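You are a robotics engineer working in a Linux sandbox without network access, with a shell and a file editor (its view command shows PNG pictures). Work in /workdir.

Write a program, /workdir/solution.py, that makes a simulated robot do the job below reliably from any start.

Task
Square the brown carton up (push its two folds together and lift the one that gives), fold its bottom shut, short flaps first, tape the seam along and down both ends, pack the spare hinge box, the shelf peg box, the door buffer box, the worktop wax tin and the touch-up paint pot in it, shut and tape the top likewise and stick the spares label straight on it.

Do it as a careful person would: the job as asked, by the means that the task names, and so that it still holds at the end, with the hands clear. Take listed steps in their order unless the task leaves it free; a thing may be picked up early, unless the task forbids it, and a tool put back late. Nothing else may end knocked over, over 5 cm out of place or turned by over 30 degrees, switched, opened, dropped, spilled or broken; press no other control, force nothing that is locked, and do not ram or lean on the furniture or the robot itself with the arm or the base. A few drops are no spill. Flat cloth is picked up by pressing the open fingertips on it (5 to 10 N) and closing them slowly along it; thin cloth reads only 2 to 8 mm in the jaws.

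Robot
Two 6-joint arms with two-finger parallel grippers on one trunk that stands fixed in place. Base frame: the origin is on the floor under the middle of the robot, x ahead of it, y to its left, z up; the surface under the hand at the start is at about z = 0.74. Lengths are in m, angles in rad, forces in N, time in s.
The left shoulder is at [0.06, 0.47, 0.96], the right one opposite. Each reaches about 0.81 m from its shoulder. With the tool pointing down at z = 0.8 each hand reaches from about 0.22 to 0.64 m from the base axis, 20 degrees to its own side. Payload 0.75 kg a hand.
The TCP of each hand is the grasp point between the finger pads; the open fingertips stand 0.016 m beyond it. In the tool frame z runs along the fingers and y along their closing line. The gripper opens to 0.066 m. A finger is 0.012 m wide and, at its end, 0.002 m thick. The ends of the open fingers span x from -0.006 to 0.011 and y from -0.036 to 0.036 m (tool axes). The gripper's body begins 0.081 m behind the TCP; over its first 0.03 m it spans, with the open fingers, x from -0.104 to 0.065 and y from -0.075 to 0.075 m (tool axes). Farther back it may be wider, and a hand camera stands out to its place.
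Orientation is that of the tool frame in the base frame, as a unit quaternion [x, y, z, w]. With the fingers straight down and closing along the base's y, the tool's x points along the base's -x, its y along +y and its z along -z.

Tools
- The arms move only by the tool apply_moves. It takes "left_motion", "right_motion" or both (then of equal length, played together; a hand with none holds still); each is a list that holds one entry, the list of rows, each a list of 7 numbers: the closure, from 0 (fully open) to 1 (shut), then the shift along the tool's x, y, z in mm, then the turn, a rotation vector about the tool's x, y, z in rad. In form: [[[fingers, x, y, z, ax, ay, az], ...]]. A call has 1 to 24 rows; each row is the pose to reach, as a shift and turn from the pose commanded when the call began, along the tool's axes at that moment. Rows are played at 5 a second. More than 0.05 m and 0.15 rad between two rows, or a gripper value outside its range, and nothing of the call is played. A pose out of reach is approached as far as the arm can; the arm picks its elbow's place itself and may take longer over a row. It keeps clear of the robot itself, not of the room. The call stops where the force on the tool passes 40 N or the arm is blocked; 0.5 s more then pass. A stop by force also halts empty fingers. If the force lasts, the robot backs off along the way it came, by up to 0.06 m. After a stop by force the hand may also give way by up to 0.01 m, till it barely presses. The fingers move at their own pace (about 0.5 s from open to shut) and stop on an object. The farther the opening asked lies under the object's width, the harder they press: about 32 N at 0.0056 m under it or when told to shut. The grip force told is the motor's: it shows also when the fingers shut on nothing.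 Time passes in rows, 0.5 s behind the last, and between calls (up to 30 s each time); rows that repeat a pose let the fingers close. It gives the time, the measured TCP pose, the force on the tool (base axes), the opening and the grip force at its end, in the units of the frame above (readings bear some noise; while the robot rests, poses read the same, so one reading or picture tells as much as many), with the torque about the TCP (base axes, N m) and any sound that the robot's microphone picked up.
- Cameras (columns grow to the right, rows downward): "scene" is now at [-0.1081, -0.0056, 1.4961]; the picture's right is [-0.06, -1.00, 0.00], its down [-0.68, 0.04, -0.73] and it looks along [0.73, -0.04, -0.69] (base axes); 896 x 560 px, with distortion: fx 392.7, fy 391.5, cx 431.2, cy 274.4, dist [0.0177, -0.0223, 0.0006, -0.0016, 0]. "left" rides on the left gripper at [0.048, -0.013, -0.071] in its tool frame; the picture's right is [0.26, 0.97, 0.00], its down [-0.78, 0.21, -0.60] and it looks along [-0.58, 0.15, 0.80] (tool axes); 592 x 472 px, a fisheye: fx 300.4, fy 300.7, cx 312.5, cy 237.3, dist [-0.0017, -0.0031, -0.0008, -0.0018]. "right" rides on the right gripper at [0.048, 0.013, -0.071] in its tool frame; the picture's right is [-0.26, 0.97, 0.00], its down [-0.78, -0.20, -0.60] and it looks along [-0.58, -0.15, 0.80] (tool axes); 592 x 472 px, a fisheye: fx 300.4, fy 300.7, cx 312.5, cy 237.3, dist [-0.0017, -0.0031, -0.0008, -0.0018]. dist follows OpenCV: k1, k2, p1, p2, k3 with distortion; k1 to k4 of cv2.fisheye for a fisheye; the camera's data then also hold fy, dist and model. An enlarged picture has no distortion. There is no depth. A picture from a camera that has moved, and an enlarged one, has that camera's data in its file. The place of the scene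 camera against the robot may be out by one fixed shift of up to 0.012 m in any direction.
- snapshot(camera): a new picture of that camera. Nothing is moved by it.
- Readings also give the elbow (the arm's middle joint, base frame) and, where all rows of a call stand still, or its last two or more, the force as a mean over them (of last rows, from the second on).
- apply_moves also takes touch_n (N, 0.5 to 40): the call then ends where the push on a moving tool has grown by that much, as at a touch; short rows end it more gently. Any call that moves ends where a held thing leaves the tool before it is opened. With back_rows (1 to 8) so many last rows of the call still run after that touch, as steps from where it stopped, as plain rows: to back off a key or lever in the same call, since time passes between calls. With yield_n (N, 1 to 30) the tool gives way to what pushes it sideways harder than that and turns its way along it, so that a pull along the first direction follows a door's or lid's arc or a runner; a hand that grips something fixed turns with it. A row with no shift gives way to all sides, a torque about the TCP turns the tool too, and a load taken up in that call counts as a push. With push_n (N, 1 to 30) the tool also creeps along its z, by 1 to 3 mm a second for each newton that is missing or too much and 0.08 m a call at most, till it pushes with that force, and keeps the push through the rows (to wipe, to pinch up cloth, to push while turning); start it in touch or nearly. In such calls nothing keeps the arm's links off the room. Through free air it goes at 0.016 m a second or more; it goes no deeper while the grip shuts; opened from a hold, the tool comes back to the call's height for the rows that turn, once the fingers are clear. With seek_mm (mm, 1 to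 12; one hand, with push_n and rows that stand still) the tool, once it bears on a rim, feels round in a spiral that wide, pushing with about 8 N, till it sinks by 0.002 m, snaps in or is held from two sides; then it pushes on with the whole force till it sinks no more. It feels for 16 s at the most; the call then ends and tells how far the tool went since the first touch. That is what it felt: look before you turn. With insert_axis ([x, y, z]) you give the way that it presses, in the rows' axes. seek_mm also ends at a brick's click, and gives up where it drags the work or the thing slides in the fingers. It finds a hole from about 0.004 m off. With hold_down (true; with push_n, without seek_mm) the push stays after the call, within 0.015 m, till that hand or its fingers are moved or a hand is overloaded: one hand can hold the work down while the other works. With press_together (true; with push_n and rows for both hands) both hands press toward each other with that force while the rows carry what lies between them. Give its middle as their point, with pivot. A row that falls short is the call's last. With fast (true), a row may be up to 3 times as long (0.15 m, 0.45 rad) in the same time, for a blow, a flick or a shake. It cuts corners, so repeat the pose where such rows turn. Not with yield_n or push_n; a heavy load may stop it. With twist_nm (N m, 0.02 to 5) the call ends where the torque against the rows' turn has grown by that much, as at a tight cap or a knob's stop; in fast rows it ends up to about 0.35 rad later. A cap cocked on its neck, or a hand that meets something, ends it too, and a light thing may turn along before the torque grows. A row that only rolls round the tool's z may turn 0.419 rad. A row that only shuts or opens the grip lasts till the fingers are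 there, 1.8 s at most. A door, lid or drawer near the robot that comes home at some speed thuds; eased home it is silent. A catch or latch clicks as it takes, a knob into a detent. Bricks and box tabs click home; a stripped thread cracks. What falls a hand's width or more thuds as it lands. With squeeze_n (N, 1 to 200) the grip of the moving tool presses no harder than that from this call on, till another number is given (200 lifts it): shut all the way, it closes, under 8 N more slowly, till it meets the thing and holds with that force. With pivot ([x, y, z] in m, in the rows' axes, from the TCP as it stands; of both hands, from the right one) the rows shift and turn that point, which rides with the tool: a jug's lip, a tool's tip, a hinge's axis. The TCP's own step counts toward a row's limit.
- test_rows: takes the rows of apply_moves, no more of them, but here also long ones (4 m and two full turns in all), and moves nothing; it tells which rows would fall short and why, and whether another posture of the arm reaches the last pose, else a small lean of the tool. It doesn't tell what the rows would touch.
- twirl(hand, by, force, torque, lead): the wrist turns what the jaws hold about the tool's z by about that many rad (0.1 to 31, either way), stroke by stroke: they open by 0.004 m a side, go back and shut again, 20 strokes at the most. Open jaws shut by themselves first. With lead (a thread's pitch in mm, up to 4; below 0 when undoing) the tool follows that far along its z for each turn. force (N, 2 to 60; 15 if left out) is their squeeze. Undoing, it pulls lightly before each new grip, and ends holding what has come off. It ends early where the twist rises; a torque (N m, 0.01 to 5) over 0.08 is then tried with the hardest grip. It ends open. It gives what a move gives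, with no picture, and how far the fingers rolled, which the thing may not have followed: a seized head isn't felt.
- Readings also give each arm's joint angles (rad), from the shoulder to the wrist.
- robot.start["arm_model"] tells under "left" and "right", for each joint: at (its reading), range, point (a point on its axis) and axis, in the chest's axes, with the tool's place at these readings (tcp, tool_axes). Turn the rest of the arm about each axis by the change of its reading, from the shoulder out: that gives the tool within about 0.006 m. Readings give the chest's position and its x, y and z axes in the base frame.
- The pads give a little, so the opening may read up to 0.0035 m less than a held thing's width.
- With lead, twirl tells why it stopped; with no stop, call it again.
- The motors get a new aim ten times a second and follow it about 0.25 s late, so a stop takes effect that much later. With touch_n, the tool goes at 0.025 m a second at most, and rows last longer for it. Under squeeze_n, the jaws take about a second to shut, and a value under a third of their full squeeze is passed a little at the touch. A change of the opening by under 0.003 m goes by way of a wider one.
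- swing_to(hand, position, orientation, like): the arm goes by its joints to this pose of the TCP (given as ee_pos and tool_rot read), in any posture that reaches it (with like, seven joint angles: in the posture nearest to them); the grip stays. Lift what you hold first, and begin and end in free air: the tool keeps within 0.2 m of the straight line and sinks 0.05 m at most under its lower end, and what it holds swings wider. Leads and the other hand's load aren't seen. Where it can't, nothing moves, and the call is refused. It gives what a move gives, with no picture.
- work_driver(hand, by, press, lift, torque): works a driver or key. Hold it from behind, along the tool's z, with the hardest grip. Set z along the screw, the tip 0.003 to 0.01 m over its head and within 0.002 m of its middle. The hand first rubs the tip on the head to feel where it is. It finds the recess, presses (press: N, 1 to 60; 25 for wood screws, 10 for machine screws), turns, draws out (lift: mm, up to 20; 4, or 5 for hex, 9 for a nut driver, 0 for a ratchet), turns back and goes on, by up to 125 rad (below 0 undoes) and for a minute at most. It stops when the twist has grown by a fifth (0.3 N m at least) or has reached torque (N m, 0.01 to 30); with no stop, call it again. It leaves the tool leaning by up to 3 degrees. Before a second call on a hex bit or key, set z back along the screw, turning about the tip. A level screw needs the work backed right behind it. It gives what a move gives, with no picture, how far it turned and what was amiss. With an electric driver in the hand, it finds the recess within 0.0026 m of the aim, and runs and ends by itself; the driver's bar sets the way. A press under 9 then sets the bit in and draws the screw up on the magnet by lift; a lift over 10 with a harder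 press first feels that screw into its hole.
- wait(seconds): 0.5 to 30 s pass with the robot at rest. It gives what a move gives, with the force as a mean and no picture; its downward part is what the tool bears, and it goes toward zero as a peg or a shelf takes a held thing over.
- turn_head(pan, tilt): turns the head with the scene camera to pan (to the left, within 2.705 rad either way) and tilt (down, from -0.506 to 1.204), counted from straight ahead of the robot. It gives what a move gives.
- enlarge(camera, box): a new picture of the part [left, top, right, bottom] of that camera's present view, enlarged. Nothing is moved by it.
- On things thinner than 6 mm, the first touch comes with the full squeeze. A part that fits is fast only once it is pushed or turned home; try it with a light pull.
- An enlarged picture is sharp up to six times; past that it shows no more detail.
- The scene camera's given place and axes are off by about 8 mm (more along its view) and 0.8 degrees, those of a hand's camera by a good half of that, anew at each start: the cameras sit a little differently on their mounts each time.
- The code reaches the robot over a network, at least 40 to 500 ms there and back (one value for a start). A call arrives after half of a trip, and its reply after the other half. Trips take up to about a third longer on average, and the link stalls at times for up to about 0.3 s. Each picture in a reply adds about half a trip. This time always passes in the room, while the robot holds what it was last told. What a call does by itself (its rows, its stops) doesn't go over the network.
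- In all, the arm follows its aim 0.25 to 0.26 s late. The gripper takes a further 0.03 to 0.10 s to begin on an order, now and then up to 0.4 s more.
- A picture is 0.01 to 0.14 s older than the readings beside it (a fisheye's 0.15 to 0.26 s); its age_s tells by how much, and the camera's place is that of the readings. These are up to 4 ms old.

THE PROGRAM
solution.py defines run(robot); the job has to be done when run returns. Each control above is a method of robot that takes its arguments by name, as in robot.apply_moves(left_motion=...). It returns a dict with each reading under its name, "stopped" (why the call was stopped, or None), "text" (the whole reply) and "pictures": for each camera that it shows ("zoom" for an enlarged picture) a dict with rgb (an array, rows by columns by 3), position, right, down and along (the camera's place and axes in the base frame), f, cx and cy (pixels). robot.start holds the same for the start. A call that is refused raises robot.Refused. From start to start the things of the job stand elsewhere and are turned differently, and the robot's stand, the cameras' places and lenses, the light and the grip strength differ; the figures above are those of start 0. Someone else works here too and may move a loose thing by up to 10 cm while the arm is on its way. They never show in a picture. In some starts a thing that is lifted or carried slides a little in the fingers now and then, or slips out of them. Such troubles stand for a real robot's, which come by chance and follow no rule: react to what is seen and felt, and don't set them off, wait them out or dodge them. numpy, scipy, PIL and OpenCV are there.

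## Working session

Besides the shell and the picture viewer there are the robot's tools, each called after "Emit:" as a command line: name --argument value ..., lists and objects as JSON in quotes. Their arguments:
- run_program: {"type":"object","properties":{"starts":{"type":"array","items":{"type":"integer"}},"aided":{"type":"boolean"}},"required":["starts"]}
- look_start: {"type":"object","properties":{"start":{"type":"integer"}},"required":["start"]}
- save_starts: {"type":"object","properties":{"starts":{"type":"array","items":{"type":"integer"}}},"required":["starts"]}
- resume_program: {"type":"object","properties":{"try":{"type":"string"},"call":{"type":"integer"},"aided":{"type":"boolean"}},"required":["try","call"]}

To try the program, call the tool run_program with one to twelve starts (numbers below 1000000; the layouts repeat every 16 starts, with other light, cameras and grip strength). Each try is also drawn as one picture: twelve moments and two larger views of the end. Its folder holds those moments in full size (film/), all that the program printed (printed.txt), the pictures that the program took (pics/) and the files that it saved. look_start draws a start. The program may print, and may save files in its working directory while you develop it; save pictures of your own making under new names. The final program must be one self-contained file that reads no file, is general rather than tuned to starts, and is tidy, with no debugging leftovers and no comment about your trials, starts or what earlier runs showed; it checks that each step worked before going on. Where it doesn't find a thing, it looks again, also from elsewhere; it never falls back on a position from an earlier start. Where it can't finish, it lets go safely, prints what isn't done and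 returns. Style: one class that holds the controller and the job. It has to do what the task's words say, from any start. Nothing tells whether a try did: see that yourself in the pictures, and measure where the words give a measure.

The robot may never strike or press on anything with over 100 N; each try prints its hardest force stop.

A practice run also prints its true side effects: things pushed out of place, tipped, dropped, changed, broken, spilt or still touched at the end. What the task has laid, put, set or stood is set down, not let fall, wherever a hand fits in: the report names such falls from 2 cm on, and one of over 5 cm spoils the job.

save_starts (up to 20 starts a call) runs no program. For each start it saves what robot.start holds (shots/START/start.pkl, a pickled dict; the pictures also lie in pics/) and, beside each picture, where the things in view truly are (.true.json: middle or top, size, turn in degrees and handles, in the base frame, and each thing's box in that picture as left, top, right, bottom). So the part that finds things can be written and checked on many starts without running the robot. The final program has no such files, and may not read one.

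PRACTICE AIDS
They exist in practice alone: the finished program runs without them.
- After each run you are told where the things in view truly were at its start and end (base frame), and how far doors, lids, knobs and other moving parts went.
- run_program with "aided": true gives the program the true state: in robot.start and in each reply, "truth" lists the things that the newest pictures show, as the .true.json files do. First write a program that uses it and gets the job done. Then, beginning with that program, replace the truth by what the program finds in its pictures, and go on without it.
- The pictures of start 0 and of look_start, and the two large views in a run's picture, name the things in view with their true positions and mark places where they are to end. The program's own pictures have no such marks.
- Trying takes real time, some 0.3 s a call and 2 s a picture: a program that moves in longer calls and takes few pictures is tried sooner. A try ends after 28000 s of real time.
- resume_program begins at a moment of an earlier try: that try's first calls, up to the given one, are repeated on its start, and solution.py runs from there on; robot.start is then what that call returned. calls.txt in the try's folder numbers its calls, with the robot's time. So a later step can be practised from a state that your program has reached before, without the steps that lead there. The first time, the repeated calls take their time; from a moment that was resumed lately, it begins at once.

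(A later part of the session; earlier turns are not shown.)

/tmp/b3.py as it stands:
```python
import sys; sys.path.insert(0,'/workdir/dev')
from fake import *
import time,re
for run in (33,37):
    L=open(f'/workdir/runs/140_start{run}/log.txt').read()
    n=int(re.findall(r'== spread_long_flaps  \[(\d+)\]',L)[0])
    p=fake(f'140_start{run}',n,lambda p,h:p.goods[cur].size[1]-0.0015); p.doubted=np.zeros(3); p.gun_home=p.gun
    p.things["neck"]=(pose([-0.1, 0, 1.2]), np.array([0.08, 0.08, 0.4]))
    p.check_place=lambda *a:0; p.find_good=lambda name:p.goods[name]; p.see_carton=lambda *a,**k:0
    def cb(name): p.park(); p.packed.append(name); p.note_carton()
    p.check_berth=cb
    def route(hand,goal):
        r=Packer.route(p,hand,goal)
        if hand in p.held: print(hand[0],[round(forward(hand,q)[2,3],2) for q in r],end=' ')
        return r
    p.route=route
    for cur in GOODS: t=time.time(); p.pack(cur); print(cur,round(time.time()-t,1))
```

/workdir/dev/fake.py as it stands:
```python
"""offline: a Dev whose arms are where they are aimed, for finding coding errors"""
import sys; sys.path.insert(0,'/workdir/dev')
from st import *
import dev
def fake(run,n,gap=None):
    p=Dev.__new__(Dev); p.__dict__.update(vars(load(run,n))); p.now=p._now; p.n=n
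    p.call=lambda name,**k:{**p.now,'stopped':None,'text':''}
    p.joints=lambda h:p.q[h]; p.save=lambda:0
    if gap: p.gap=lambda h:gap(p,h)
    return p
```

```bash
cd /workdir; ls runs/140_*/state.pkl | tr '\n' ' '; sed -i 's/(33,37)/(32,36,41)/' /tmp/b3.py; OMP_NUM_THREADS=1 python3 /tmp/b3.py 2>&1 | sed 's/np.float64//g; s/[()]//g'
```

```text
runs/140_start32/state.pkl runs/140_start34/state.pkl runs/140_start36/state.pkl runs/140_start39/state.pkl runs/140_start41/state.pkl runs/140_start44/state.pkl runs/140_start45/state.pkl runs/140_start47/state.pkl r [0.82, 1.03, 0.98] r [0.98, 0.98, 0.98, 0.98] spare hinge box 0.3
l [0.81, 0.81, 0.81, 0.81] r [0.81, 1.0, 1.0, 0.97] r [0.97, 0.97, 0.97, 0.97] shelf peg box 0.2
l [0.81, 0.88, 0.88, 0.81] r [0.82, 1.0, 1.0, 0.98] r [0.98, 0.98, 0.98, 0.98] door buffer box 0.5
l [0.81, 0.91, 0.91, 0.81] r [0.81, 1.0, 1.0, 0.97] r [0.97, 0.97, 0.97, 0.97] worktop wax tin 0.3
l [0.83, 0.9, 0.9, 0.83] r [0.83, 1.02, 1.0] r [1.0, 1.0, 1.0, 1.0] touch-up paint pot 0.3
l [0.81, 0.86, 0.86, 0.81] r [0.82, 1.01, 1.01, 0.98] r [0.98, 0.98, 0.98, 0.98] spare hinge box 0.3
l [0.81, 0.91, 0.91, 0.81] r [0.81, 1.0, 1.0, 0.97] r [0.97, 0.97, 0.97, 0.97] shelf peg box 0.3
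l [0.81, 0.88, 0.88, 0.81] r [0.82, 0.98, 0.98, 0.98] r [0.98, 0.98, 0.98, 0.98] door buffer box 0.3
l [0.81, 0.91, 0.91, 0.81] r [0.81, 0.97, 0.97, 0.97] r [0.97, 0.97, 0.97, 0.97] worktop wax tin 0.3
l [0.83, 0.83, 0.83, 0.83] r [0.83, 1.18, 1.0] r [1.0, 1.0, 1.0, 1.0] touch-up paint pot 0.5
l [0.81, 0.81, 0.81, 0.81] r [0.82, 1.01, 1.01, 0.98] r [0.98, 0.98, 0.98, 0.98] spare hinge box 0.3
l [0.81, 0.81, 0.81, 0.81] r [0.81, 1.0, 1.0, 0.97] r [0.97, 0.97, 0.97, 0.97] shelf peg box 0.2
l [0.81, 0.81, 0.81, 0.81] r [0.82, 0.98, 0.98, 0.98] r [0.98, 0.98, 0.98, 0.98] door buffer box 0.2
l [0.81, 0.81, 0.81, 0.81] r [0.81, 0.97, 0.97, 0.97] r [0.97, 0.97, 0.97, 0.97] worktop wax tin 0.3
l [0.83, 0.9, 0.9, 0.83] r [0.84, 1.0, 1.0, 1.0] r [1.0, 1.0, 1.0, 1.0] touch-up paint pot 0.3
```

Emit:
run_program --starts '[48,50,52,54,55,56,57,58,60,61,62,63]' --aided true

```text
start 48: the program ran to its end; ended at 1984 s after 867 calls; force stops 0; side effects: none; picture: runs/142_start48/film.png
truly, at the start (base frame, m): brown carton middle [0.421, -0.212, 0.742], turned -76.0 degrees; spare hinge box middle [0.295, 0.156, 0.757], turned -90.0 degrees; brown carton inside top [0.378, -0.223, 0.828], turned -76.0 degrees; shelf peg box middle [0.295, 0.047, 0.753], turned -54.0 degrees; door buffer box middle [0.448, 0.244, 0.755], turned 159.0 degrees; worktop wax tin middle [0.436, -0.006, 0.753], turned -93.0 degrees; touch-up paint pot middle [0.519, -0.026, 0.765], turned 159.0 degrees; spares label middle [0.45, 0.124, 0.815], turned -86.0 degrees; label feeder middle [0.476, 0.126, 0.777], turned -86.0 degrees; brown carton left bottom flap middle [0.325, -0.199, 0.749], turned to 0.0 degrees (shut 90.0, open 0.0); brown carton front bottom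 flap middle [0.33, -0.234, 0.742], turned to 0.0 degrees (shut 90.0, open 0.0); brown carton left wall middle [0.413, -0.178, 0.749], turned to 2.0 degrees (shut 90.0, open 0.0); brown carton back bottom flap middle [0.371, -0.399, 0.752], turned to 0.0 degrees (shut 90.0, open 0.0); brown carton back wall middle [0.462, -0.377, 0.752], turned to 178.0 degrees (shut 90.0, open 0.0); brown carton left top flap middle [0.5, -0.156, 0.749], turned to 0.0 degrees (shut 90.0, open 0.0); brown carton front top flap middle [0.512, -0.189, 0.742], turned to 0.0 degrees (shut 90.0, open 0.0)
truly, at the end (base frame, m): brown carton middle [0.417, -0.032, 0.792], turned 0.0 degrees; spares label middle [0.414, -0.072, 0.845], turned -90.0 degrees; blue tape gun middle [0.491, -0.575, 0.769], turned 10.0 degrees
truly, parts that move: brown carton left bottom flap turns from 90 (shut) to 0 (open) degrees: 0 at the start, 0 to 156.1 on the way, 89.7 at the end; brown carton front bottom flap turns from 90 (shut) to 0 (open) degrees: 0 at the start, -1.9 to 90.5 on the way, 90 at the end; brown carton left wall turns from 90 (shut) to 0 (open) degrees: 2 at the start, 2 to 120.8 on the way, 89 at the end; brown carton back bottom flap turns from 90 (shut) to 0 (open) degrees: 0 at the start, -1.5 to 90.5 on the way, 90 at the end; brown carton back wall turns from 90 (shut) to 0 (open) degrees: 178 at the start, 45 to 178 on the way, 91 at the end; brown carton left top flap turns from 90 (shut) to 0 (open) degrees: 0 at the start, 0 to 152.1 on the way, 90 at the end; brown carton front top flap turns from 90 (shut) to 0 (open) degrees: 0 at the start, -89.5 to 90.3 on the way, 90.3 at the end; brown carton back top flap turns from 90 (shut) to 0 (open) degrees: 0 at the start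, -94 to 90.4 on the way, 89.9 at the end
[411] tape | rrr| rr| r| snap
[457] Drawing back, because a move fell short: out of reach. stand_upright:2180 turn_over:1422 find_carton:1337 park:942 travel:865
[800] tape | rrr| r| rr| snap
[864] The carton is packed, taped and labelled.
3193s real

start 50: the program ran to its end; ended at 1689 s after 844 calls; force stops 0; side effects: none; picture: runs/142_start50/film.png
truly, at the start (base frame, m): brown carton middle [0.461, -0.145, 0.742], turned -110.0 degrees; spare hinge box middle [0.365, 0.274, 0.757], turned -45.0 degrees; brown carton inside top [0.419, -0.13, 0.828], turned -110.0 degrees; shelf peg box middle [0.388, 0.171, 0.753], turned -84.0 degrees; door buffer box middle [0.464, 0.251, 0.755], turned 50.0 degrees; worktop wax tin middle [0.502, 0.109, 0.753], turned 61.0 degrees; touch-up paint pot middle [0.355, 0.075, 0.765], turned -42.0 degrees; spares label middle [0.651, 0.125, 0.815], turned -62.0 degrees; brown carton left bottom flap middle [0.388, -0.082, 0.749], turned to 0.0 degrees (shut 90.0, open 0.0); brown carton front bottom flap middle [0.373, -0.113, 0.742], turned to 0.0 degrees (shut 90.0, open 0.0); brown carton back bottom flap middle [0.316, -0.273, 0.752], turned to 0.0 degrees (shut 90.0, open 0.0); brown carton left wall middle [0.473, -0.112, 0.749], turned to 2.0 degrees (shut 90.0, open 0.0); brown carton right bottom flap middle [0.308, -0.308, 0.745], turned to -0.0 degrees (shut 90.0, open 0.0); brown carton back wall middle [0.404, -0.305, 0.752], turned to 178.0 degrees (shut 90.0, open 0.0); brown carton left top flap middle [0.558, -0.142, 0.749], turned to 0.0 degrees (shut 90.0, open 0.0); brown carton front top flap middle [0.55, -0.176, 0.742],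 turned to 0.0 degrees (shut 90.0, open 0.0)
truly, at the end (base frame, m): brown carton middle [0.422, -0.037, 0.792], turned 0.0 degrees; spares label middle [0.42, -0.077, 0.845], turned -91.0 degrees
truly, parts that move: brown carton left bottom flap turns from 90 (shut) to 0 (open) degrees: 0 at the start, 0 to 156.6 on the way, 89.7 at the end; brown carton front bottom flap turns from 90 (shut) to 0 (open) degrees: 0 at the start, -1.6 to 90.6 on the way, 90 at the end; brown carton back bottom flap turns from 90 (shut) to 0 (open) degrees: 0 at the start, -1.5 to 90.7 on the way, 90 at the end; brown carton left wall turns from 90 (shut) to 0 (open) degrees: 2 at the start, 2 to 114.6 on the way, 90 at the end; brown carton right bottom flap turns from 90 (shut) to 0 (open) degrees: -0 at the start, -4.1 to 169.8 on the way, 89.7 at the end; brown carton back wall turns from 90 (shut) to 0 (open) degrees: 178 at the start, 45 to 178 on the way, 90 at the end; brown carton left top flap turns from 90 (shut) to 0 (open) degrees: 0 at the start, 0 to 152.5 on the way, 90 at the end; brown carton front top flap turns from 90 (shut) to 0 (open) degrees: 0 at the start, -86.1 to 90.4 on the way, 90.3 at the end
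[408] tape | rrr| rr| rr| snap
[781] tape | rr| rr| rsnap, rsnap, rr| snap
[843] The carton is packed, taped and labelled.
2867s real

start 52: the program ran to its end; ended at 2084 s after 1303 calls; force stops 0; side effects: none; picture: runs/142_start52/film.png
truly, at the start (base frame, m): brown carton middle [0.375, -0.298, 0.742], turned -92.0 degrees; spare hinge box middle [0.332, 0.174, 0.757], turned 71.0 degrees; brown carton inside top [0.33, -0.296, 0.828], turned -92.0 degrees; shelf peg box middle [0.492, -0.021, 0.753], turned -32.0 degrees; door buffer box middle [0.456, -0.098, 0.755], turned 170.0 degrees; worktop wax tin middle [0.304, -0.095, 0.753], turned -63.0 degrees; touch-up paint pot middle [0.566, -0.201, 0.765], turned -99.0 degrees; spares label middle [0.45, 0.137, 0.815], turned -97.0 degrees; label feeder middle [0.475, 0.134, 0.777], turned -97.0 degrees; brown carton back wall middle [0.369, -0.468, 0.752], turned to 178.0 degrees (shut 90.0, open 0.0); brown carton back top flap middle [0.463, -0.471, 0.752], turned to 0.0 degrees (shut 90.0, open 0.0); brown carton back bottom flap middle [0.275, -0.464, 0.752], turned to 0.0 degrees (shut 90.0, open 0.0); brown carton left wall middle [0.376, -0.263, 0.749], turned to 2.0 degrees (shut 90.0, open 0.0); brown carton front top flap middle [0.469, -0.301, 0.742], turned to 0.0 degrees (shut 90.0, open 0.0); brown carton left top flap middle [0.466, -0.266, 0.749], turned to 0.0 degrees (shut 90.0, open 0.0); brown carton front bottom flap middle [0.281, -0.295, 0.742], turned to 0.0 degrees (shut 90.0, open 0.0)
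truly, at the end (base frame, m): brown carton middle [0.34, -0.077, 0.792], turned 51.0 degrees; spare hinge box middle [0.445, -0.148, 0.76], turned -40.0 degrees; shelf peg box middle [0.378, -0.097, 0.756], turned -40.0 degrees; door buffer box middle [0.44, -0.146, 0.792], turned 140.0 degrees; worktop wax tin middle [0.44, -0.141, 0.821], turned -5.0 degrees; touch-up paint pot middle [0.379, -0.095, 0.794], turned -34.0 degrees; spares label middle [0.45, 0.137, 0.815], turned -97.0 degrees; blue tape gun middle [0.404, -0.794, 0.767], turned 99.0 degrees
truly, parts that move: brown carton back wall turns from 90 (shut) to 0 (open) degrees: 178 at the start, 45 to 178 on the way, 91.4 at the end; brown carton back top flap turns from 90 (shut) to 0 (open) degrees: 0 at the start, -90.9 to 90.6 on the way, 90.3 at the end; brown carton back bottom flap turns from 90 (shut) to 0 (open) degrees: 0 at the start, -1.5 to 90.5 on the way, 90 at the end; brown carton left wall turns from 90 (shut) to 0 (open) degrees: 2 at the start, 2 to 117 on the way, 88.6 at the end; brown carton front top flap turns from 90 (shut) to 0 (open) degrees: 0 at the start, -87.7 to 88.5 on the way, 88.2 at the end; brown carton left top flap turns from 90 (shut) to 0 (open) degrees: 0 at the start, 0 to 152.7 on the way, 90.8 at the end; brown carton front bottom flap turns from 90 (shut) to 0 (open) degrees: 0 at the start, -2.3 to 90.4 on the way, 90 at the end; brown carton left bottom flap turns from 90 (shut) to 0 (open) degrees: 0 at the start, -1.3 to 148.5 on the way, 89.7 at the end
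[174] Drawing back, because the fingers came down on the door buffer box. clear_away:1273 shift_good:1215 pick:1180
[450] Fetching the tape gun, because something has slipped out of the jaws. return_gun:1899 set_down:1194 travel:865 pass_through:886
[474] Drawing back, because the tape gun is not to be seen. fetch_gun:1827 find_gun:1140 search:1082
[517] Drawing back, because the tape gun is not to be seen. fetch_gun:1827 find_gun:1140 search:1082
[560] Drawing back, because the tape gun is not to be seen. fetch_gun:1827 find_gun:1140 search:1082
[603] Drawing back, because the tape gun is not to be seen. fetch_gun:1827 find_gun:1140 search:1082
[607] tape | rr| rr| rr| snap| thud
[682] Drawing back, because the spare hinge box has moved. pack:2001 pick:1176 check_place:1089
[1029] Once more, because the tape gun is not to be seen. take_gun:1851 find_gun:1140 search:1082
[1044] Once more, because the tape gun is not to be seen. take_gun:1851 find_gun:1140 search:1082
[1058] Drawing back, because the tape gun is not to be seen. shut_and_tape:2175 tape_seam:1957 take_gun:1851 find_gun:1140 search:1082
[1108] Once more, because the tape gun is not to be seen. take_gun:1851 find_gun:1140 search:1082
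[1122] Once more, because the tape gun is not to be seen. take_gun:1851 find_gun:1140 search:1082
[1136] Drawing back, because the tape gun is not to be seen. shut_and_tape:2175 tape_seam:1957 take_gun:1851 find_gun:1140 search:1082
[1189] Once more, because the tape gun is not to be seen. take_gun:1851 find_gun:1140 search:1082
[1203] Once more, because the tape gun is not to be seen. take_gun:1851 find_gun:1140 search:1082
[1218] Drawing back, because the tape gun is not to be seen. shut_and_tape:2175 tape_seam:1957 take_gun:1851 find_gun:1140 search:1082
[1269] Once more, because the tape gun is not to be seen. take_gun:1851 find_gun:1140 search:1082
[1284] Once more, because the tape gun is not to be seen. take_gun:1851 find_gun:1140 search:1082
[1298] Drawing back, because the tape gun is not to be seen. shut_and_tape:2175 tape_seam:1957 take_gun:1851 find_gun:1140 search:1082
[1302] Stopped because the tape gun is not to be seen. shut_and_tape:2175 tape_seam:1957 take_gun:1851 find_gun:1140 search:1082
3499s real

start 54: the program ran to its end; ended at 2001 s after 943 calls; force stops 0; side effects: none; picture: runs/142_start54/film.png
truly, at the start (base frame, m): brown carton middle [0.442, -0.226, 0.742], turned -93.0 degrees; spare hinge box middle [0.363, 0.226, 0.757], turned 123.0 degrees; brown carton inside top [0.397, -0.223, 0.828], turned -93.0 degrees; shelf peg box middle [0.307, 0.021, 0.753], turned -107.0 degrees; door buffer box middle [0.397, 0.044, 0.755], turned 78.0 degrees; worktop wax tin middle [0.448, -0.051, 0.753], turned 4.0 degrees; touch-up paint pot middle [0.54, -0.052, 0.765], turned 63.0 degrees; spares label middle [0.533, 0.126, 0.815], turned -86.0 degrees; label feeder middle [0.559, 0.128, 0.777], turned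 -86.0 degrees; brown carton back bottom flap middle [0.338, -0.39, 0.752], turned to 0.0 degrees (shut 90.0, open 0.0); brown carton front bottom flap middle [0.348, -0.221, 0.742], turned to 0.0 degrees (shut 90.0, open 0.0); brown carton back wall middle [0.432, -0.396, 0.752], turned to 178.0 degrees (shut 90.0, open 0.0); brown carton left bottom flap middle [0.354, -0.186, 0.749], turned to 0.0 degrees (shut 90.0, open 0.0); brown carton left wall middle [0.444, -0.191, 0.749], turned to 2.0 degrees (shut 90.0, open 0.0); brown carton back top flap middle [0.526, -0.401, 0.752], turned to 0.0 degrees (shut 90.0, open 0.0); brown carton front top flap middle [0.535, -0.231, 0.742], turned to 0.0 degrees (shut 90.0, open 0.0)
truly, at the end (base frame, m): brown carton middle [0.428, -0.033, 0.792], turned 0.0 degrees; spares label middle [0.421, -0.075, 0.845], turned -90.0 degrees
truly, parts that move: brown carton back bottom flap turns from 90 (shut) to 0 (open) degrees: 0 at the start, -1.5 to 90.4 on the way, 90 at the end; brown carton front bottom flap turns from 90 (shut) to 0 (open) degrees: 0 at the start, -3.5 to 90.4 on the way, 90 at the end; brown carton back wall turns from 90 (shut) to 0 (open) degrees: 178 at the start, 45 to 178 on the way, 91 at the end; brown carton left bottom flap turns from 90 (shut) to 0 (open) degrees: 0 at the start, 0 to 155 on the way, 89.7 at the end; brown carton left wall turns from 90 (shut) to 0 (open) degrees: 2 at the start, 2 to 115.3 on the way, 89 at the end; brown carton back top flap turns from 90 (shut) to 0 (open) degrees: 0 at the start, -92.4 to 90.4 on the way, 90 at the end; brown carton front top flap turns from 90 (shut) to 0 (open) degrees: 0 at the start, -86.7 to 90.3 on the way, 90.2 at the end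; brown carton left top flap turns from 90 (shut) to 0 (open) degrees: 0 at the start, 0 to 150.7 on the way, 90 at the end
[414] tape | rrr| r| rr| snap
[796] Drawing back, because the tape does not run along the seam and down both ends. shut_and_tape:2175 tape_seam:1967
[877] tape | rrr| r| rr| snap
[936] The carton is packed, taped and labelled.
3345s real

start 55: the program ran to its end; ended at 1949 s after 962 calls; force stops 1, the hardest at 46 N; side effects: none; picture: runs/142_start55/film.png
truly, at the start (base frame, m): brown carton middle [0.349, -0.255, 0.742], turned -64.0 degrees; spare hinge box middle [0.328, 0.19, 0.757], turned 78.0 degrees; brown carton inside top [0.309, -0.275, 0.828], turned -64.0 degrees; shelf peg box middle [0.403, -0.034, 0.753], turned 71.0 degrees; door buffer box middle [0.358, 0.081, 0.755], turned -150.0 degrees; worktop wax tin middle [0.312, -0.047, 0.753], turned -117.0 degrees; touch-up paint pot middle [0.493, -0.078, 0.765], turned 164.0 degrees; spares label middle [0.476, 0.109, 0.815], turned -88.0 degrees; label feeder middle [0.502, 0.11, 0.777], turned -88.0 degrees; brown carton back wall middle [0.424, -0.407, 0.752], turned to 178.0 degrees (shut 90.0, open 0.0); brown carton back top flap middle [0.508, -0.366, 0.752], turned to 0.0 degrees (shut 90.0, open 0.0); brown carton back bottom flap middle [0.34, -0.449, 0.752], turned to 0.0 degrees (shut 90.0, open 0.0); brown carton left top flap middle [0.414, -0.184, 0.749], turned to 0.0 degrees (shut 90.0, open 0.0); carton leaflet middle [0.704, -0.377, 0.873], turned -79.0 degrees; brown carton front top flap middle [0.433, -0.214, 0.742], turned to 0.0 degrees (shut 90.0, open 0.0); brown carton left wall middle [0.333, -0.224, 0.749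], turned to 2.0 degrees (shut 90.0, open 0.0)
truly, at the end (base frame, m): brown carton middle [0.422, -0.036, 0.792], turned 0.0 degrees; spares label middle [0.418, -0.078, 0.845], turned -91.0 degrees; blue tape gun middle [0.376, -0.638, 0.769], turned -4.0 degrees
truly, parts that move: brown carton back wall turns from 90 (shut) to 0 (open) degrees: 178 at the start, 45 to 178 on the way, 91.5 at the end; brown carton back top flap turns from 90 (shut) to 0 (open) degrees: 0 at the start, -93.6 to 90.3 on the way, 90 at the end; brown carton back bottom flap turns from 90 (shut) to 0 (open) degrees: 0 at the start, -1.5 to 90.4 on the way, 90 at the end; brown carton left top flap turns from 90 (shut) to 0 (open) degrees: 0 at the start, 0 to 152.5 on the way, 89.9 at the end; brown carton front top flap turns from 90 (shut) to 0 (open) degrees: 0 at the start, -88.3 to 90.3 on the way, 90.2 at the end; brown carton left wall turns from 90 (shut) to 0 (open) degrees: 2 at the start, 2 to 115.8 on the way, 88.5 at the end; brown carton front bottom flap turns from 90 (shut) to 0 (open) degrees: 0 at the start, -1.7 to 90.3 on the way, 90 at the end; brown carton left bottom flap turns from 90 (shut) to 0 (open) degrees: 0 at the start, -0.3 to 155.2 on the way, 89.7 at the end
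[464] tape | rrr| rr| r| snap
[780] Drawing back, because the right hand has no room for its work. shut_and_tape:2174 shut_long_flaps:1741 choose:124 choose:911
[826] Once more, because the tape gun is not to be seen in the hand. take_gun:1860 see_gun:1889
[885] tape | rrr| r| rr| snap
[961] The carton is packed, taped and labelled.
3118s real

start 56: the program ran to its end; ended at 2297 s after 1256 calls; force stops 0; side effects: spares gun is still touched; picture: runs/142_start56/film.png
truly, at the start (base frame, m): brown carton middle [0.452, -0.188, 0.742], turned -70.0 degrees; spare hinge box middle [0.595, 0.028, 0.757], turned 46.0 degrees; brown carton inside top [0.41, -0.203, 0.828], turned -70.0 degrees; shelf peg box middle [0.373, 0.063, 0.753], turned -64.0 degrees; door buffer box middle [0.381, 0.172, 0.755], turned 108.0 degrees; worktop wax tin middle [0.475, 0.045, 0.753], turned 43.0 degrees; touch-up paint pot middle [0.48, 0.178, 0.765], turned 129.0 degrees; spares label middle [0.603, 0.21, 0.815], turned -67.0 degrees; brown carton left bottom flap middle [0.355, -0.186, 0.749], turned to 0.0 degrees (shut 90.0, open 0.0); brown carton front bottom flap middle [0.364, -0.221, 0.742], turned to 0.0 degrees (shut 90.0, open 0.0); brown carton left wall middle [0.44, -0.155, 0.749], turned to 2.0 degrees (shut 90.0, open 0.0); brown carton left top flap middle [0.524, -0.124, 0.749], turned to 0.0 degrees (shut 90.0, open 0.0); brown carton front top flap middle [0.54, -0.155, 0.742], turned to 0.0 degrees (shut 90.0, open 0.0); brown carton back bottom flap middle [0.423, -0.38, 0.752], turned to 0.0 degrees (shut 90.0, open 0.0)
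truly, at the end (base frame, m): brown carton middle [0.345, -0.071, 0.792], turned 51.0 degrees; spare hinge box middle [0.445, -0.145, 0.76], turned 140.0 degrees; shelf peg box middle [0.384, -0.094, 0.756], turned 141.0 degrees; door buffer box middle [0.446, -0.142, 0.792], turned -40.0 degrees; worktop wax tin middle [0.443, -0.142, 0.821], turned 145.0 degrees; touch-up paint pot middle [0.387, -0.094, 0.794], turned -84.0 degrees; spares label middle [0.603, 0.21, 0.815], turned -67.0 degrees; blue tape gun middle [0.316, -0.467, 0.77], turned -18.0 degrees
truly, parts that move: brown carton left bottom flap turns from 90 (shut) to 0 (open) degrees: 0 at the start, -1.6 to 158.2 on the way, 89.8 at the end; brown carton front bottom flap turns from 90 (shut) to 0 (open) degrees: 0 at the start, -1.6 to 90.4 on the way, 90 at the end; brown carton left wall turns from 90 (shut) to 0 (open) degrees: 2 at the start, 2 to 119.1 on the way, 89.5 at the end; brown carton left top flap turns from 90 (shut) to 0 (open) degrees: 0 at the start, 0 to 152.5 on the way, 93.7 at the end; brown carton front top flap turns from 90 (shut) to 0 (open) degrees: 0 at the start, -89.6 to 90 on the way, 90 at the end; brown carton back bottom flap turns from 90 (shut) to 0 (open) degrees: 0 at the start, -1.4 to 90.7 on the way, 90 at the end; brown carton back wall turns from 90 (shut) to 0 (open) degrees: 178 at the start, 45 to 178 on the way, 90.5 at the end; brown carton back top flap turns from 90 (shut) to 0 (open) degrees: 0 at the start, -94.6 to 90.5 on the way, 90.5 at the end
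[148] Drawing back, because something has slipped out of the jaws. clear_away:1273 shift_good:1215 pick:1189
[439] Once more, because something has slipped out of the jaws. take_gun:1859 by:776
[483] test drop
[490] Fetching the tape gun, because the tape gun has slipped out. return_gun:1899 set_down:1196
[514] Drawing back, because the tape gun is not to be seen. fetch_gun:1827 find_gun:1140 search:1082
[554] Drawing back, because the tape gun is not to be seen. fetch_gun:1827 find_gun:1140 search:1082
[596] Drawing back, because the tape gun is not to be seen. fetch_gun:1827 find_gun:1140 search:1082
[636] Drawing back, because the tape gun is not to be seen. fetch_gun:1827 find_gun:1140 search:1082
[640] tape | rrr| rr| r| snap
[974] Once more, because the tape gun is not to be seen. take_gun:1851 find_gun:1140 search:1082
[990] Once more, because the tape gun is not to be seen. take_gun:1851 find_gun:1140 search:1082
[1006] Drawing back, because the tape gun is not to be seen. shut_and_tape:2175 tape_seam:1957 take_gun:1851 find_gun:1140 search:1082
[1055] Once more, because the tape gun is not to be seen. take_gun:1851 find_gun:1140 search:1082
[1070] Once more, because the tape gun is not to be seen. take_gun:1851 find_gun:1140 search:1082
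[1085] Drawing back, because the tape gun is not to be seen. shut_and_tape:2175 tape_seam:1957 take_gun:1851 find_gun:1140 search:1082
[1136] Once more, because the tape gun is not to be seen. take_gun:1851 find_gun:1140 search:1082
[1152] Once more, because the tape gun is not to be seen. take_gun:1851 find_gun:1140 search:1082
[1168] Drawing back, because the tape gun is not to be seen. shut_and_tape:2175 tape_seam:1957 take_gun:1851 find_gun:1140 search:1082
[1218] Once more, because the tape gun is not to be seen. take_gun:1851 find_gun:1140 search:1082
[1233] Once more, because the tape gun is not to be seen. take_gun:1851 find_gun:1140 search:1082
[1249] Drawing back, because the tape gun is not to be seen. shut_and_tape:2175 tape_seam:1957 take_gun:1851 find_gun:1140 search:1082
[1253] Stopped because the tape gun is not to be seen. shut_and_tape:2175 tape_seam:1957 take_gun:1851 find_gun:1140 search:1082
3950s real

start 57: the program ran to its end; ended at 2015 s after 843 calls; force stops 0; side effects: none; picture: runs/142_start57/film.png
truly, at the start (base frame, m): brown carton middle [0.362, -0.182, 0.742], turned -83.0 degrees; spare hinge box middle [0.358, 0.151, 0.757], turned -171.0 degrees; brown carton inside top [0.318, -0.188, 0.828], turned -83.0 degrees; shelf peg box middle [0.379, 0.034, 0.753], turned -59.0 degrees; door buffer box middle [0.479, 0.141, 0.755], turned -150.0 degrees; worktop wax tin middle [0.483, 0.259, 0.753], turned 4.0 degrees; touch-up paint pot middle [0.503, 0.015, 0.765], turned 27.0 degrees; spares label middle [0.594, 0.17, 0.815], turned -83.0 degrees; brown carton left bottom flap middle [0.269, -0.158, 0.749], turned to 0.0 degrees (shut 90.0, open 0.0); brown carton left wall middle [0.358, -0.147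, 0.749], turned to 2.0 degrees (shut 90.0, open 0.0); brown carton front bottom flap middle [0.269, -0.193, 0.742], turned to 0.0 degrees (shut 90.0, open 0.0); brown carton left top flap middle [0.447, -0.137, 0.749], turned to 0.0 degrees (shut 90.0, open 0.0); brown carton front top flap middle [0.455, -0.171, 0.742], turned to 0.0 degrees (shut 90.0, open 0.0); brown carton back bottom flap middle [0.289, -0.362, 0.752], turned to 0.0 degrees (shut 90.0, open 0.0); brown carton back wall middle [0.382, -0.351, 0.752], turned to 178.0 degrees (shut 90.0, open 0.0); brown carton back top flap middle [0.475, -0.34, 0.752], turned to 0.0 degrees (shut 90.0, open 0.0)
truly, at the end (base frame, m): brown carton middle [0.421, -0.032, 0.792], turned 0.0 degrees; spares label middle [0.414, -0.07, 0.845], turned -90.0 degrees; blue tape gun middle [0.519, -0.586, 0.769], turned 21.0 degrees
truly, parts that move: brown carton left bottom flap turns from 90 (shut) to 0 (open) degrees: 0 at the start, 0 to 161.7 on the way, 89.7 at the end; brown carton left wall turns from 90 (shut) to 0 (open) degrees: 2 at the start, 2 to 123.2 on the way, 88.5 at the end; brown carton front bottom flap turns from 90 (shut) to 0 (open) degrees: 0 at the start, -2.3 to 90.4 on the way, 90 at the end; brown carton left top flap turns from 90 (shut) to 0 (open) degrees: 0 at the start, 0 to 154.7 on the way, 90 at the end; brown carton front top flap turns from 90 (shut) to 0 (open) degrees: 0 at the start, -87.1 to 90.3 on the way, 90.2 at the end; brown carton back bottom flap turns from 90 (shut) to 0 (open) degrees: 0 at the start, -1.5 to 90.4 on the way, 90 at the end; brown carton back wall turns from 90 (shut) to 0 (open) degrees: 178 at the start, 45 to 178 on the way, 91.5 at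 the end; brown carton back top flap turns from 90 (shut) to 0 (open) degrees: 0 at the start, -93.4 to 90.3 on the way, 90 at the end
[420] tape | rrr| rr| r| snap
[542] Drawing back, because the door buffer box has moved. pack:2000 hand_over:2034 shift_good:1215 pick:1176 check_place:1089
[780] tape | rrr| r| rr| snap
[842] The carton is packed, taped and labelled.
3257s real

start 58: the program ran to its end; ended at 1845 s after 870 calls; force stops 0; side effects: none; picture: runs/142_start58/film.png
truly, at the start (base frame, m): spare hinge box middle [0.348, 0.111, 0.757], turned 39.0 degrees; brown carton inside top [0.395, -0.115, 0.828], turned -98.0 degrees; shelf peg box middle [0.356, 0.311, 0.753], turned -33.0 degrees; door buffer box middle [0.589, 0.234, 0.755], turned 118.0 degrees; worktop wax tin middle [0.456, 0.176, 0.753], turned -71.0 degrees; touch-up paint pot middle [0.449, 0.076, 0.765], turned 113.0 degrees; spares label middle [0.654, 0.1, 0.815], turned -112.0 degrees; brown carton left bottom flap middle [0.355, -0.074, 0.749], turned to 0.0 degrees (shut 90.0, open 0.0); brown carton front bottom flap middle [0.346, -0.108, 0.742], turned to 0.0 degrees (shut 90.0, open 0.0); brown carton left wall middle [0.444, -0.086, 0.749], turned to 2.0 degrees (shut 90.0, open 0.0); brown carton back bottom flap middle [0.322, -0.276, 0.752], turned to 0.0 degrees (shut 90.0, open 0.0); brown carton back wall middle [0.415, -0.289, 0.752], turned to 178.0 degrees (shut 90.0, open 0.0); brown carton left top flap middle [0.533, -0.099, 0.749], turned to 0.0 degrees (shut 90.0, open 0.0); brown carton front top flap middle [0.532, -0.134, 0.742], turned to 0.0 degrees (shut 90.0, open 0.0); brown carton back top flap middle [0.508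, -0.302, 0.752], turned to 0.0 degrees (shut 90.0, open 0.0)
truly, at the end (base frame, m): brown carton middle [0.424, -0.031, 0.792], turned 0.0 degrees; spares label middle [0.419, -0.069, 0.845], turned -88.0 degrees; blue tape gun middle [0.472, -0.528, 0.769], turned 20.0 degrees
truly, parts that move: brown carton left bottom flap turns from 90 (shut) to 0 (open) degrees: 0 at the start, 0 to 159.7 on the way, 89.7 at the end; brown carton front bottom flap turns from 90 (shut) to 0 (open) degrees: 0 at the start, -2.7 to 90.4 on the way, 90 at the end; brown carton left wall turns from 90 (shut) to 0 (open) degrees: 2 at the start, 2 to 121.6 on the way, 89.8 at the end; brown carton back bottom flap turns from 90 (shut) to 0 (open) degrees: 0 at the start, -1.5 to 90.4 on the way, 90 at the end; brown carton back wall turns from 90 (shut) to 0 (open) degrees: 178 at the start, 45 to 178 on the way, 90.2 at the end; brown carton left top flap turns from 90 (shut) to 0 (open) degrees: 0 at the start, 0 to 150.1 on the way, 90 at the end; brown carton front top flap turns from 90 (shut) to 0 (open) degrees: 0 at the start, -88.5 to 90.3 on the way, 90.2 at the end; brown carton back top flap turns from 90 (shut) to 0 (open) degrees: 0 at the start, -93.1 to 90.3 on the way, 90 at the end
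[403] tape | rrr| r| r| snap
[539] Drawing back, because something has slipped out of the jaws. pack:2000 hand_over:2034 shift_good:1223 set_down:1194 travel:865
[805] tape | rrr| rr| rr| snap
[867] The carton is packed, taped and labelled.
2945s real

start 60: the program ran to its end; ended at 2100 s after 1392 calls; force stops 0; side effects: none; picture: runs/142_start60/film.png
truly, at the start (base frame, m): brown carton middle [0.355, -0.215, 0.742], turned -90.0 degrees; spare hinge box middle [0.526, -0.024, 0.757], turned 3.0 degrees; brown carton inside top [0.31, -0.215, 0.828], turned -90.0 degrees; shelf peg box middle [0.294, 0.18, 0.753], turned 22.0 degrees; door buffer box middle [0.355, -0.057, 0.755], turned -151.0 degrees; worktop wax tin middle [0.404, 0.143, 0.753], turned -2.0 degrees; touch-up paint pot middle [0.441, -0.049, 0.765], turned -13.0 degrees; spares label middle [0.48, 0.08, 0.815], turned -90.0 degrees; brown carton back wall middle [0.355, -0.385, 0.752], turned to 178.0 degrees (shut 90.0, open 0.0); brown carton back bottom flap middle [0.261, -0.385, 0.752], turned to 0.0 degrees (shut 90.0, open 0.0); label feeder middle [0.506, 0.08, 0.777], turned -90.0 degrees; brown carton back top flap middle [0.449, -0.385, 0.752], turned to 0.0 degrees (shut 90.0, open 0.0); brown carton left wall middle [0.355, -0.18, 0.749], turned to 2.0 degrees (shut 90.0, open 0.0); brown carton front bottom flap middle [0.261, -0.215, 0.742], turned to 0.0 degrees (shut 90.0, open 0.0); brown carton left bottom flap middle [0.265, -0.18, 0.749], turned to 0.0 degrees (shut 90.0, open 0.0); brown carton front top flap middle [0.449, -0.215, 0.742], turned to 0.0 degrees (shut 90.0, open 0.0)
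truly, at the end (base frame, m): brown carton middle [0.346, -0.087, 0.793], turned 56.0 degrees; spare hinge box middle [0.448, -0.147, 0.76], turned 146.0 degrees; shelf peg box middle [0.386, -0.104, 0.757], turned 146.0 degrees; door buffer box middle [0.452, -0.148, 0.792], turned 145.0 degrees; worktop wax tin middle [0.447, -0.142, 0.821], turned -42.0 degrees; touch-up paint pot middle [0.388, -0.1, 0.795], turned 85.0 degrees; spares label middle [0.48, 0.08, 0.815], turned -90.0 degrees
truly, parts that move: brown carton back wall turns from 90 (shut) to 0 (open) degrees: 178 at the start, 45 to 178 on the way, 92.2 at the end; brown carton back bottom flap turns from 90 (shut) to 0 (open) degrees: 0 at the start, -1.3 to 90.3 on the way, 89.9 at the end; brown carton back top flap turns from 90 (shut) to 0 (open) degrees: 0 at the start, -92.5 to 90.3 on the way, 90.3 at the end; brown carton left wall turns from 90 (shut) to 0 (open) degrees: 2 at the start, 2 to 119.8 on the way, 87.8 at the end; brown carton front bottom flap turns from 90 (shut) to 0 (open) degrees: 0 at the start, -2 to 90.3 on the way, 89.9 at the end; brown carton left bottom flap turns from 90 (shut) to 0 (open) degrees: 0 at the start, 0 to 156.7 on the way, 89.7 at the end; brown carton front top flap turns from 90 (shut) to 0 (open) degrees: 0 at the start, -93.6 to 89.8 on the way, 87.8 at the end; brown carton left top flap turns from 90 (shut) to 0 (open) degrees: 0 at the start, 0 to 147.6 on the way, 90.3 at the end
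ause the right hand has no room for its work. clear_away:1270 shift_good:1215 pick:1173 way_to:1168 choose:124
[261] Drawing back, because something has slipped out of the jaws. clear_away:1273 shift_good:1223 set_down:1194 travel:865 pass_through:886
[530] test drop
[534] Fetching the tape gun, because the tape gun has slipped out. return_gun:1899 set_down:1196
[561] Drawing back, because the tape gun is not to be seen. fetch_gun:1827 find_gun:1140 search:1082
[610] Drawing back, because the tape gun is not to be seen. fetch_gun:1827 find_gun:1140 search:1082
[660] Drawing back, because the tape gun is not to be seen. fetch_gun:1827 find_gun:1140 search:1082
[708] Drawing back, because the tape gun is not to be seen. fetch_gun:1827 find_gun:1140 search:1082
[712] tape | rrr| r| r| snap| thud
[763] Drawing back, because the spare hinge box has moved. pack:2000 hand_over:2034 shift_good:1215 pick:1176 check_place:1089
[889] Drawing back, because something has slipped out of the jaws. pack:2008 travel:865 pass_through:886
[1145] Once more, because the tape gun is not to be seen. take_gun:1851 find_gun:1140 search:1082
[1158] Once more, because the tape gun is not to be seen. take_gun:1851 find_gun:1140 search:1082
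[1171] Drawing back, because the tape gun is not to be seen. shut_and_tape:2175 tape_seam:1957 take_gun:1851 find_gun:1140 search:1082
[1217] Once more, because the tape gun is not to be seen. take_gun:1851 find_gun:1140 search:1082
[1230] Once more, because the tape gun is not to be seen. take_gun:1851 find_gun:1140 search:1082
[1243] Drawing back, because the tape gun is not to be seen. shut_and_tape:2175 tape_seam:1957 take_gun:1851 find_gun:1140 search:1082
[1289] Once more, because the tape gun is not to be seen. take_gun:1851 find_gun:1140 search:1082
[1302] Once more, because the tape gun is not to be seen. take_gun:1851 find_gun:1140 search:1082
[1315] Drawing back, because the tape gun is not to be seen. shut_and_tape:2175 tape_seam:1957 take_gun:1851 find_gun:1140 search:1082
[1360] Once more, because the tape gun is not to be seen. take_gun:1851 find_gun:1140 search:1082
[1373] Once more, because the tape gun is not to be seen. take_gun:1851 find_gun:1140 search:1082
[1386] Drawing back, because the tape gun is not to be seen. shut_and_tape:2175 tape_seam:1957 take_gun:1851 find_gun:1140 search:1082
[1390] Stopped because the tape gun is not to be seen. shut_and_tape:2175 tape_seam:1957 take_gun:1851 find_gun:1140 search:1082
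3782s real

start 61: the program ran to its end; ended at 1872 s after 921 calls; force stops 0; side effects: none; picture: runs/142_start61/film.png
truly, at the start (base frame, m): spare hinge box middle [0.392, 0.193, 0.757], turned 100.0 degrees; brown carton inside top [0.445, -0.125, 0.828], turned -112.0 degrees; shelf peg box middle [0.338, 0.027, 0.753], turned -52.0 degrees; door buffer box middle [0.494, 0.179, 0.755], turned -62.0 degrees; worktop wax tin middle [0.37, 0.286, 0.753], turned -118.0 degrees; touch-up paint pot middle [0.48, 0.069, 0.765], turned -167.0 degrees; spares label middle [0.609, 0.121, 0.815], turned -94.0 degrees; brown carton front bottom flap middle [0.399, -0.107, 0.742], turned to 0.0 degrees (shut 90.0, open 0.0); brown carton left bottom flap middle [0.416, -0.076, 0.749], turned to 0.0 degrees (shut 90.0, open 0.0); brown carton back bottom flap middle [0.337, -0.265, 0.752], turned to 0.0 degrees (shut 90.0, open 0.0); brown carton right bottom flap middle [0.327, -0.299, 0.745], turned to -0.0 degrees (shut 90.0, open 0.0); brown carton left wall middle [0.5, -0.109, 0.749], turned to 2.0 degrees (shut 90.0, open 0.0); label feeder middle [0.635, 0.119, 0.777], turned -94.0 degrees; brown carton back wall middle [0.424, -0.3, 0.752], turned to 178.0 degrees (shut 90.0, open 0.0); brown carton left top flap middle [0.583, -0.142, 0.749], turned to 0.0 degrees (shut 90.0, open 0.0)
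truly, at the end (base frame, m): brown carton middle [0.425, -0.034, 0.792], turned 1.0 degrees; spares label middle [0.422, -0.075, 0.845], turned -88.0 degrees
truly, parts that move: brown carton front bottom flap turns from 90 (shut) to 0 (open) degrees: 0 at the start, -2.7 to 90.5 on the way, 90 at the end; brown carton left bottom flap turns from 90 (shut) to 0 (open) degrees: 0 at the start, 0 to 153.5 on the way, 89.7 at the end; brown carton back bottom flap turns from 90 (shut) to 0 (open) degrees: 0 at the start, -1.4 to 90.6 on the way, 90 at the end; brown carton right bottom flap turns from 90 (shut) to 0 (open) degrees: -0 at the start, -4.4 to 164.1 on the way, 89.7 at the end; brown carton left wall turns from 90 (shut) to 0 (open) degrees: 2 at the start, 2 to 115.6 on the way, 88.7 at the end; brown carton back wall turns from 90 (shut) to 0 (open) degrees: 178 at the start, 45 to 178 on the way, 91.3 at the end; brown carton left top flap turns from 90 (shut) to 0 (open) degrees: 0 at the start, 0 to 153.1 on the way, 90 at the end; brown carton front top flap turns from 90 (shut) to 0 (open) degrees: 0 at the start, -90.1 to 90.3 on the way, 90.2 at the end
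[424] test drop
[431] Fetching the tape gun, because the tape gun has slipped out. return_gun:1899 set_down:1196
[462] tape | rrr| rr| r| snap
[860] tape | rrr| r| r| snap
[917] The carton is packed, taped and labelled.
2972s real

start 62: the program ran to its end; ended at 2264 s after 1268 calls; force stops 1, the hardest at 45 N; side effects: none; picture: runs/142_start62/film.png
truly, at the start (base frame, m): brown carton middle [0.432, -0.1, 0.742], turned -57.0 degrees; spare hinge box middle [0.45, 0.188, 0.757], turned 93.0 degrees; brown carton inside top [0.395, -0.124, 0.828], turned -57.0 degrees; shelf peg box middle [0.345, 0.161, 0.753], turned 93.0 degrees; door buffer box middle [0.292, 0.306, 0.755], turned 66.0 degrees; worktop wax tin middle [0.545, 0.106, 0.753], turned 165.0 degrees; touch-up paint pot middle [0.456, 0.302, 0.765], turned -155.0 degrees; spares label middle [0.572, 0.231, 0.815], turned -72.0 degrees; brown carton left bottom flap middle [0.338, -0.12, 0.749], turned to 0.0 degrees (shut 90.0, open 0.0); brown carton left wall middle [0.413, -0.071, 0.749], turned to 2.0 degrees (shut 90.0, open 0.0); brown carton front bottom flap middle [0.354, -0.151, 0.742], turned to 0.0 degrees (shut 90.0, open 0.0); brown carton left top flap middle [0.488, -0.021, 0.749], turned to 0.0 degrees (shut 90.0, open 0.0); brown carton front top flap middle [0.511, -0.048, 0.742], turned to 0.0 degrees (shut 90.0, open 0.0); label feeder middle [0.597, 0.239, 0.777], turned -72.0 degrees; brown carton back bottom flap middle [0.447, -0.293, 0.752], turned to 0.0 degrees (shut 90.0, open 0.0); brown carton back wall middle [0.526, -0.242, 0.752], turned to 178.0 degrees (shut 90.0, open 0.0)
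truly, at the end (base frame, m): brown carton middle [0.347, -0.074, 0.792], turned 52.0 degrees; spare hinge box middle [0.444, -0.149, 0.76], turned 142.0 degrees; shelf peg box middle [0.376, -0.09, 0.756], turned 143.0 degrees; door buffer box middle [0.448, -0.145, 0.792], turned -38.0 degrees; worktop wax tin middle [0.438, -0.141, 0.821], turned -93.0 degrees; touch-up paint pot middle [0.38, -0.09, 0.794], turned -16.0 degrees; spares label middle [0.572, 0.231, 0.815], turned -72.0 degrees; blue tape gun middle [0.386, -0.485, 0.767], turned 169.0 degrees
truly, parts that move: brown carton left bottom flap turns from 90 (shut) to 0 (open) degrees: 0 at the start, -4.7 to 156.1 on the way, 89.7 at the end; brown carton left wall turns from 90 (shut) to 0 (open) degrees: 2 at the start, 2 to 117.6 on the way, 88.8 at the end; brown carton front bottom flap turns from 90 (shut) to 0 (open) degrees: 0 at the start, -2.7 to 90.4 on the way, 90 at the end; brown carton left top flap turns from 90 (shut) to 0 (open) degrees: 0 at the start, 0 to 150 on the way, 90.3 at the end; brown carton front top flap turns from 90 (shut) to 0 (open) degrees: 0 at the start, -88.4 to 90.3 on the way, 88.1 at the end; brown carton back bottom flap turns from 90 (shut) to 0 (open) degrees: 0 at the start, -1.3 to 90.4 on the way, 90 at the end; brown carton back wall turns from 90 (shut) to 0 (open) degrees: 178 at the start, 45 to 178 on the way, 91.2 at the end; brown carton back top flap turns from 90 (shut) to 0 (open) degrees: 0 at the start, -93 to 90.3 on the way, 90.3 at the end
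[386] Fetching the tape gun, because a move fell short: stopped in row 3 (right hand): the force on the tool passed its limit at 45 N (t return_gun:1899 set_down:1194 travel:866 true_up:165 true_up:688
[410] Drawing back, because the tape gun is not to be seen. fetch_gun:1827 find_gun:1140 search:1082
[450] Drawing back, because the tape gun is not to be seen. fetch_gun:1827 find_gun:1140 search:1082
[490] Drawing back, because the tape gun is not to be seen. fetch_gun:1827 find_gun:1140 search:1082
[530] Drawing back, because the tape gun is not to be seen. fetch_gun:1827 find_gun:1140 search:1082
[534] tape | rrr| r| r| snap
[589] Drawing back, because the spare hinge box has moved. pack:2000 hand_over:2034 shift_good:1215 pick:1176 check_place:1089
[677] Drawing back, because something has slipped out of the jaws. pack:2008 travel:865 pass_through:886
[948] Once more, because the tape gun is not to be seen. take_gun:1851 find_gun:1140 search:1082
[964] Once more, because the tape gun is not to be seen. take_gun:1851 find_gun:1140 search:1082
[980] Drawing back, because the tape gun is not to be seen. shut_and_tape:2175 tape_seam:1957 take_gun:1851 find_gun:1140 search:1082
[1032] Once more, because the tape gun is not to be seen. take_gun:1851 find_gun:1140 search:1082
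[1048] Once more, because the tape gun is not to be seen. take_gun:1851 find_gun:1140 search:1082
[1064] Drawing back, because the tape gun is not to be seen. shut_and_tape:2175 tape_seam:1957 take_gun:1851 find_gun:1140 search:1082
[1115] Once more, because the tape gun is not to be seen. take_gun:1851 find_gun:1140 search:1082
[1131] Once more, because the tape gun is not to be seen. take_gun:1851 find_gun:1140 search:1082
[1147] Drawing back, because the tape gun is not to be seen. shut_and_tape:2175 tape_seam:1957 take_gun:1851 find_gun:1140 search:1082
[1228] Once more, because the tape gun is not to be seen. take_gun:1851 find_gun:1140 search:1082
[1244] Once more, because the tape gun is not to be seen. take_gun:1851 find_gun:1140 search:1082
[1260] Drawing back, because the tape gun is not to be seen. shut_and_tape:2175 tape_seam:1957 take_gun:1851 find_gun:1140 search:1082
[1264] Stopped because the tape gun is not to be seen. shut_and_tape:2175 tape_seam:1957 take_gun:1851 find_gun:1140 search:1082
3635s real

start 63: the program ran to its end; ended at 1346 s after 977 calls; force stops 0; side effects: none; picture: runs/142_start63/film.png
truly, at the start (base frame, m): brown carton middle [0.329, -0.233, 0.742], turned -85.0 degrees; spare hinge box middle [0.331, 0.068, 0.757], turned -141.0 degrees; brown carton inside top [0.285, -0.237, 0.828], turned -85.0 degrees; shelf peg box middle [0.306, 0.225, 0.753], turned -75.0 degrees; door buffer box middle [0.277, -0.035, 0.755], turned 86.0 degrees; worktop wax tin middle [0.37, -0.035, 0.753], turned 125.0 degrees; touch-up paint pot middle [0.583, -0.061, 0.765], turned 171.0 degrees; spares label middle [0.541, 0.105, 0.815], turned -82.0 degrees; brown carton left wall middle [0.326, -0.198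, 0.749], turned to 2.0 degrees (shut 90.0, open 0.0); brown carton front top flap middle [0.423, -0.225, 0.742], turned to 0.0 degrees (shut 90.0, open 0.0); brown carton left top flap middle [0.416, -0.19, 0.749], turned to 0.0 degrees (shut 90.0, open 0.0); brown carton back wall middle [0.345, -0.402, 0.752], turned to 178.0 degrees (shut 90.0, open 0.0); brown carton back top flap middle [0.438, -0.394, 0.752], turned to 0.0 degrees (shut 90.0, open 0.0); brown carton left bottom flap middle [0.237, -0.206, 0.749], turned to 0.0 degrees (shut 90.0, open 0.0); brown carton front bottom flap middle [0.236, -0.241, 0.742], turned to 0.0 degrees (shut 90.0, open 0.0); brown carton back bottom flap middle [0.251, -0.411, 0.752], turned to 0.0 degrees (shut 90.0, open 0.0)
truly, at the end (base frame, m): brown carton middle [0.346, -0.074, 0.876], turned -134.0 degrees; spare hinge box middle [0.418, 0.233, 0.757], turned 180.0 degrees; brown carton inside top [0.409, -0.134, 0.921], turned -134.0 degrees; shelf peg box middle [0.306, 0.225, 0.753], turned -75.0 degrees; door buffer box middle [0.56, 0.273, 0.755], turned 91.0 degrees; worktop wax tin middle [0.278, 0.313, 0.753], turned 126.0 degrees; touch-up paint pot middle [0.381, 0.332, 0.765], turned -126.0 degrees; spares label middle [0.541, 0.105, 0.815], turned -82.0 degrees; blue tape gun middle [0.354, -0.659, 0.767], turned 6.0 degrees
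truly, parts that move: brown carton left wall turns from 90 (shut) to 0 (open) degrees: 2 at the start, 2 to 112.9 on the way, 88.7 at the end; brown carton front top flap turns from 90 (shut) to 0 (open) degrees: 0 at the start, -0.3 to 3.5 on the way, 0.6 at the end; brown carton left top flap turns from 90 (shut) to 0 (open) degrees: 0 at the start, 0 to 0 on the way, -0 at the end; brown carton back wall turns from 90 (shut) to 0 (open) degrees: 178 at the start, 45 to 178 on the way, 91.3 at the end; brown carton back top flap turns from 90 (shut) to 0 (open) degrees: 0 at the start, -2.8 to 5.3 on the way, 0.3 at the end; brown carton left bottom flap turns from 90 (shut) to 0 (open) degrees: 0 at the start, -1.1 to 151.3 on the way, 90.2 at the end; brown carton front bottom flap turns from 90 (shut) to 0 (open) degrees: 0 at the start, -2 to 90.4 on the way, 90.3 at the end; brown carton back bottom flap turns from 90 (shut) to 0 (open) degrees: 0 at the start, -1.4 to 90.4 on the way, 90.3 at the end
[461] Fetching the tape gun, because something has slipped out of the jaws. return_gun:1899 set_down:1194 travel:865 pass_through:886
[487] Drawing back, because the tape gun is not to be seen. fetch_gun:1827 find_gun:1140 search:1082
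[533] Drawing back, because the tape gun is not to be seen. fetch_gun:1827 find_gun:1140 search:1082
[579] Drawing back, because the tape gun is not to be seen. fetch_gun:1827 find_gun:1140 search:1082
[625] Drawing back, because the tape gun is not to be seen. fetch_gun:1827 find_gun:1140 search:1082
[629] Drawing back, because the tape does not run along the seam and down both ends. shut_and_tape:2175 tape_seam:1967
[711] Once more, because the tape gun is not to be seen. take_gun:1851 find_gun:1140 search:1082
[730] Once more, because the tape gun is not to be seen. take_gun:1851 find_gun:1140 search:1082
[749] Drawing back, because the tape gun is not to be seen. shut_and_tape:2175 tape_seam:1957 take_gun:1851 find_gun:1140 search:1082
[813] Once more, because the tape gun is not to be seen. take_gun:1851 find_gun:1140 search:1082
[832] Once more, because the tape gun is not to be seen. take_gun:1851 find_gun:1140 search:1082
[851] Drawing back, because the tape gun is not to be seen. shut_and_tape:2175 tape_seam:1957 take_gun:1851 find_gun:1140 search:1082
[933] Once more, because the tape gun is not to be seen. take_gun:1851 find_gun:1140 search:1082
[952] Once more, because the tape gun is not to be seen. take_gun:1851 find_gun:1140 search:1082
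[971] Drawing back, because the tape gun is not to be seen. shut_and_tape:2175 tape_seam:1957 take_gun:1851 find_gun:1140 search:1082
[975] Stopped because the tape gun is not to be seen. shut_and_tape:2175 tape_seam:1957 take_gun:1851 find_gun:1140 search:1082
2685s real
```

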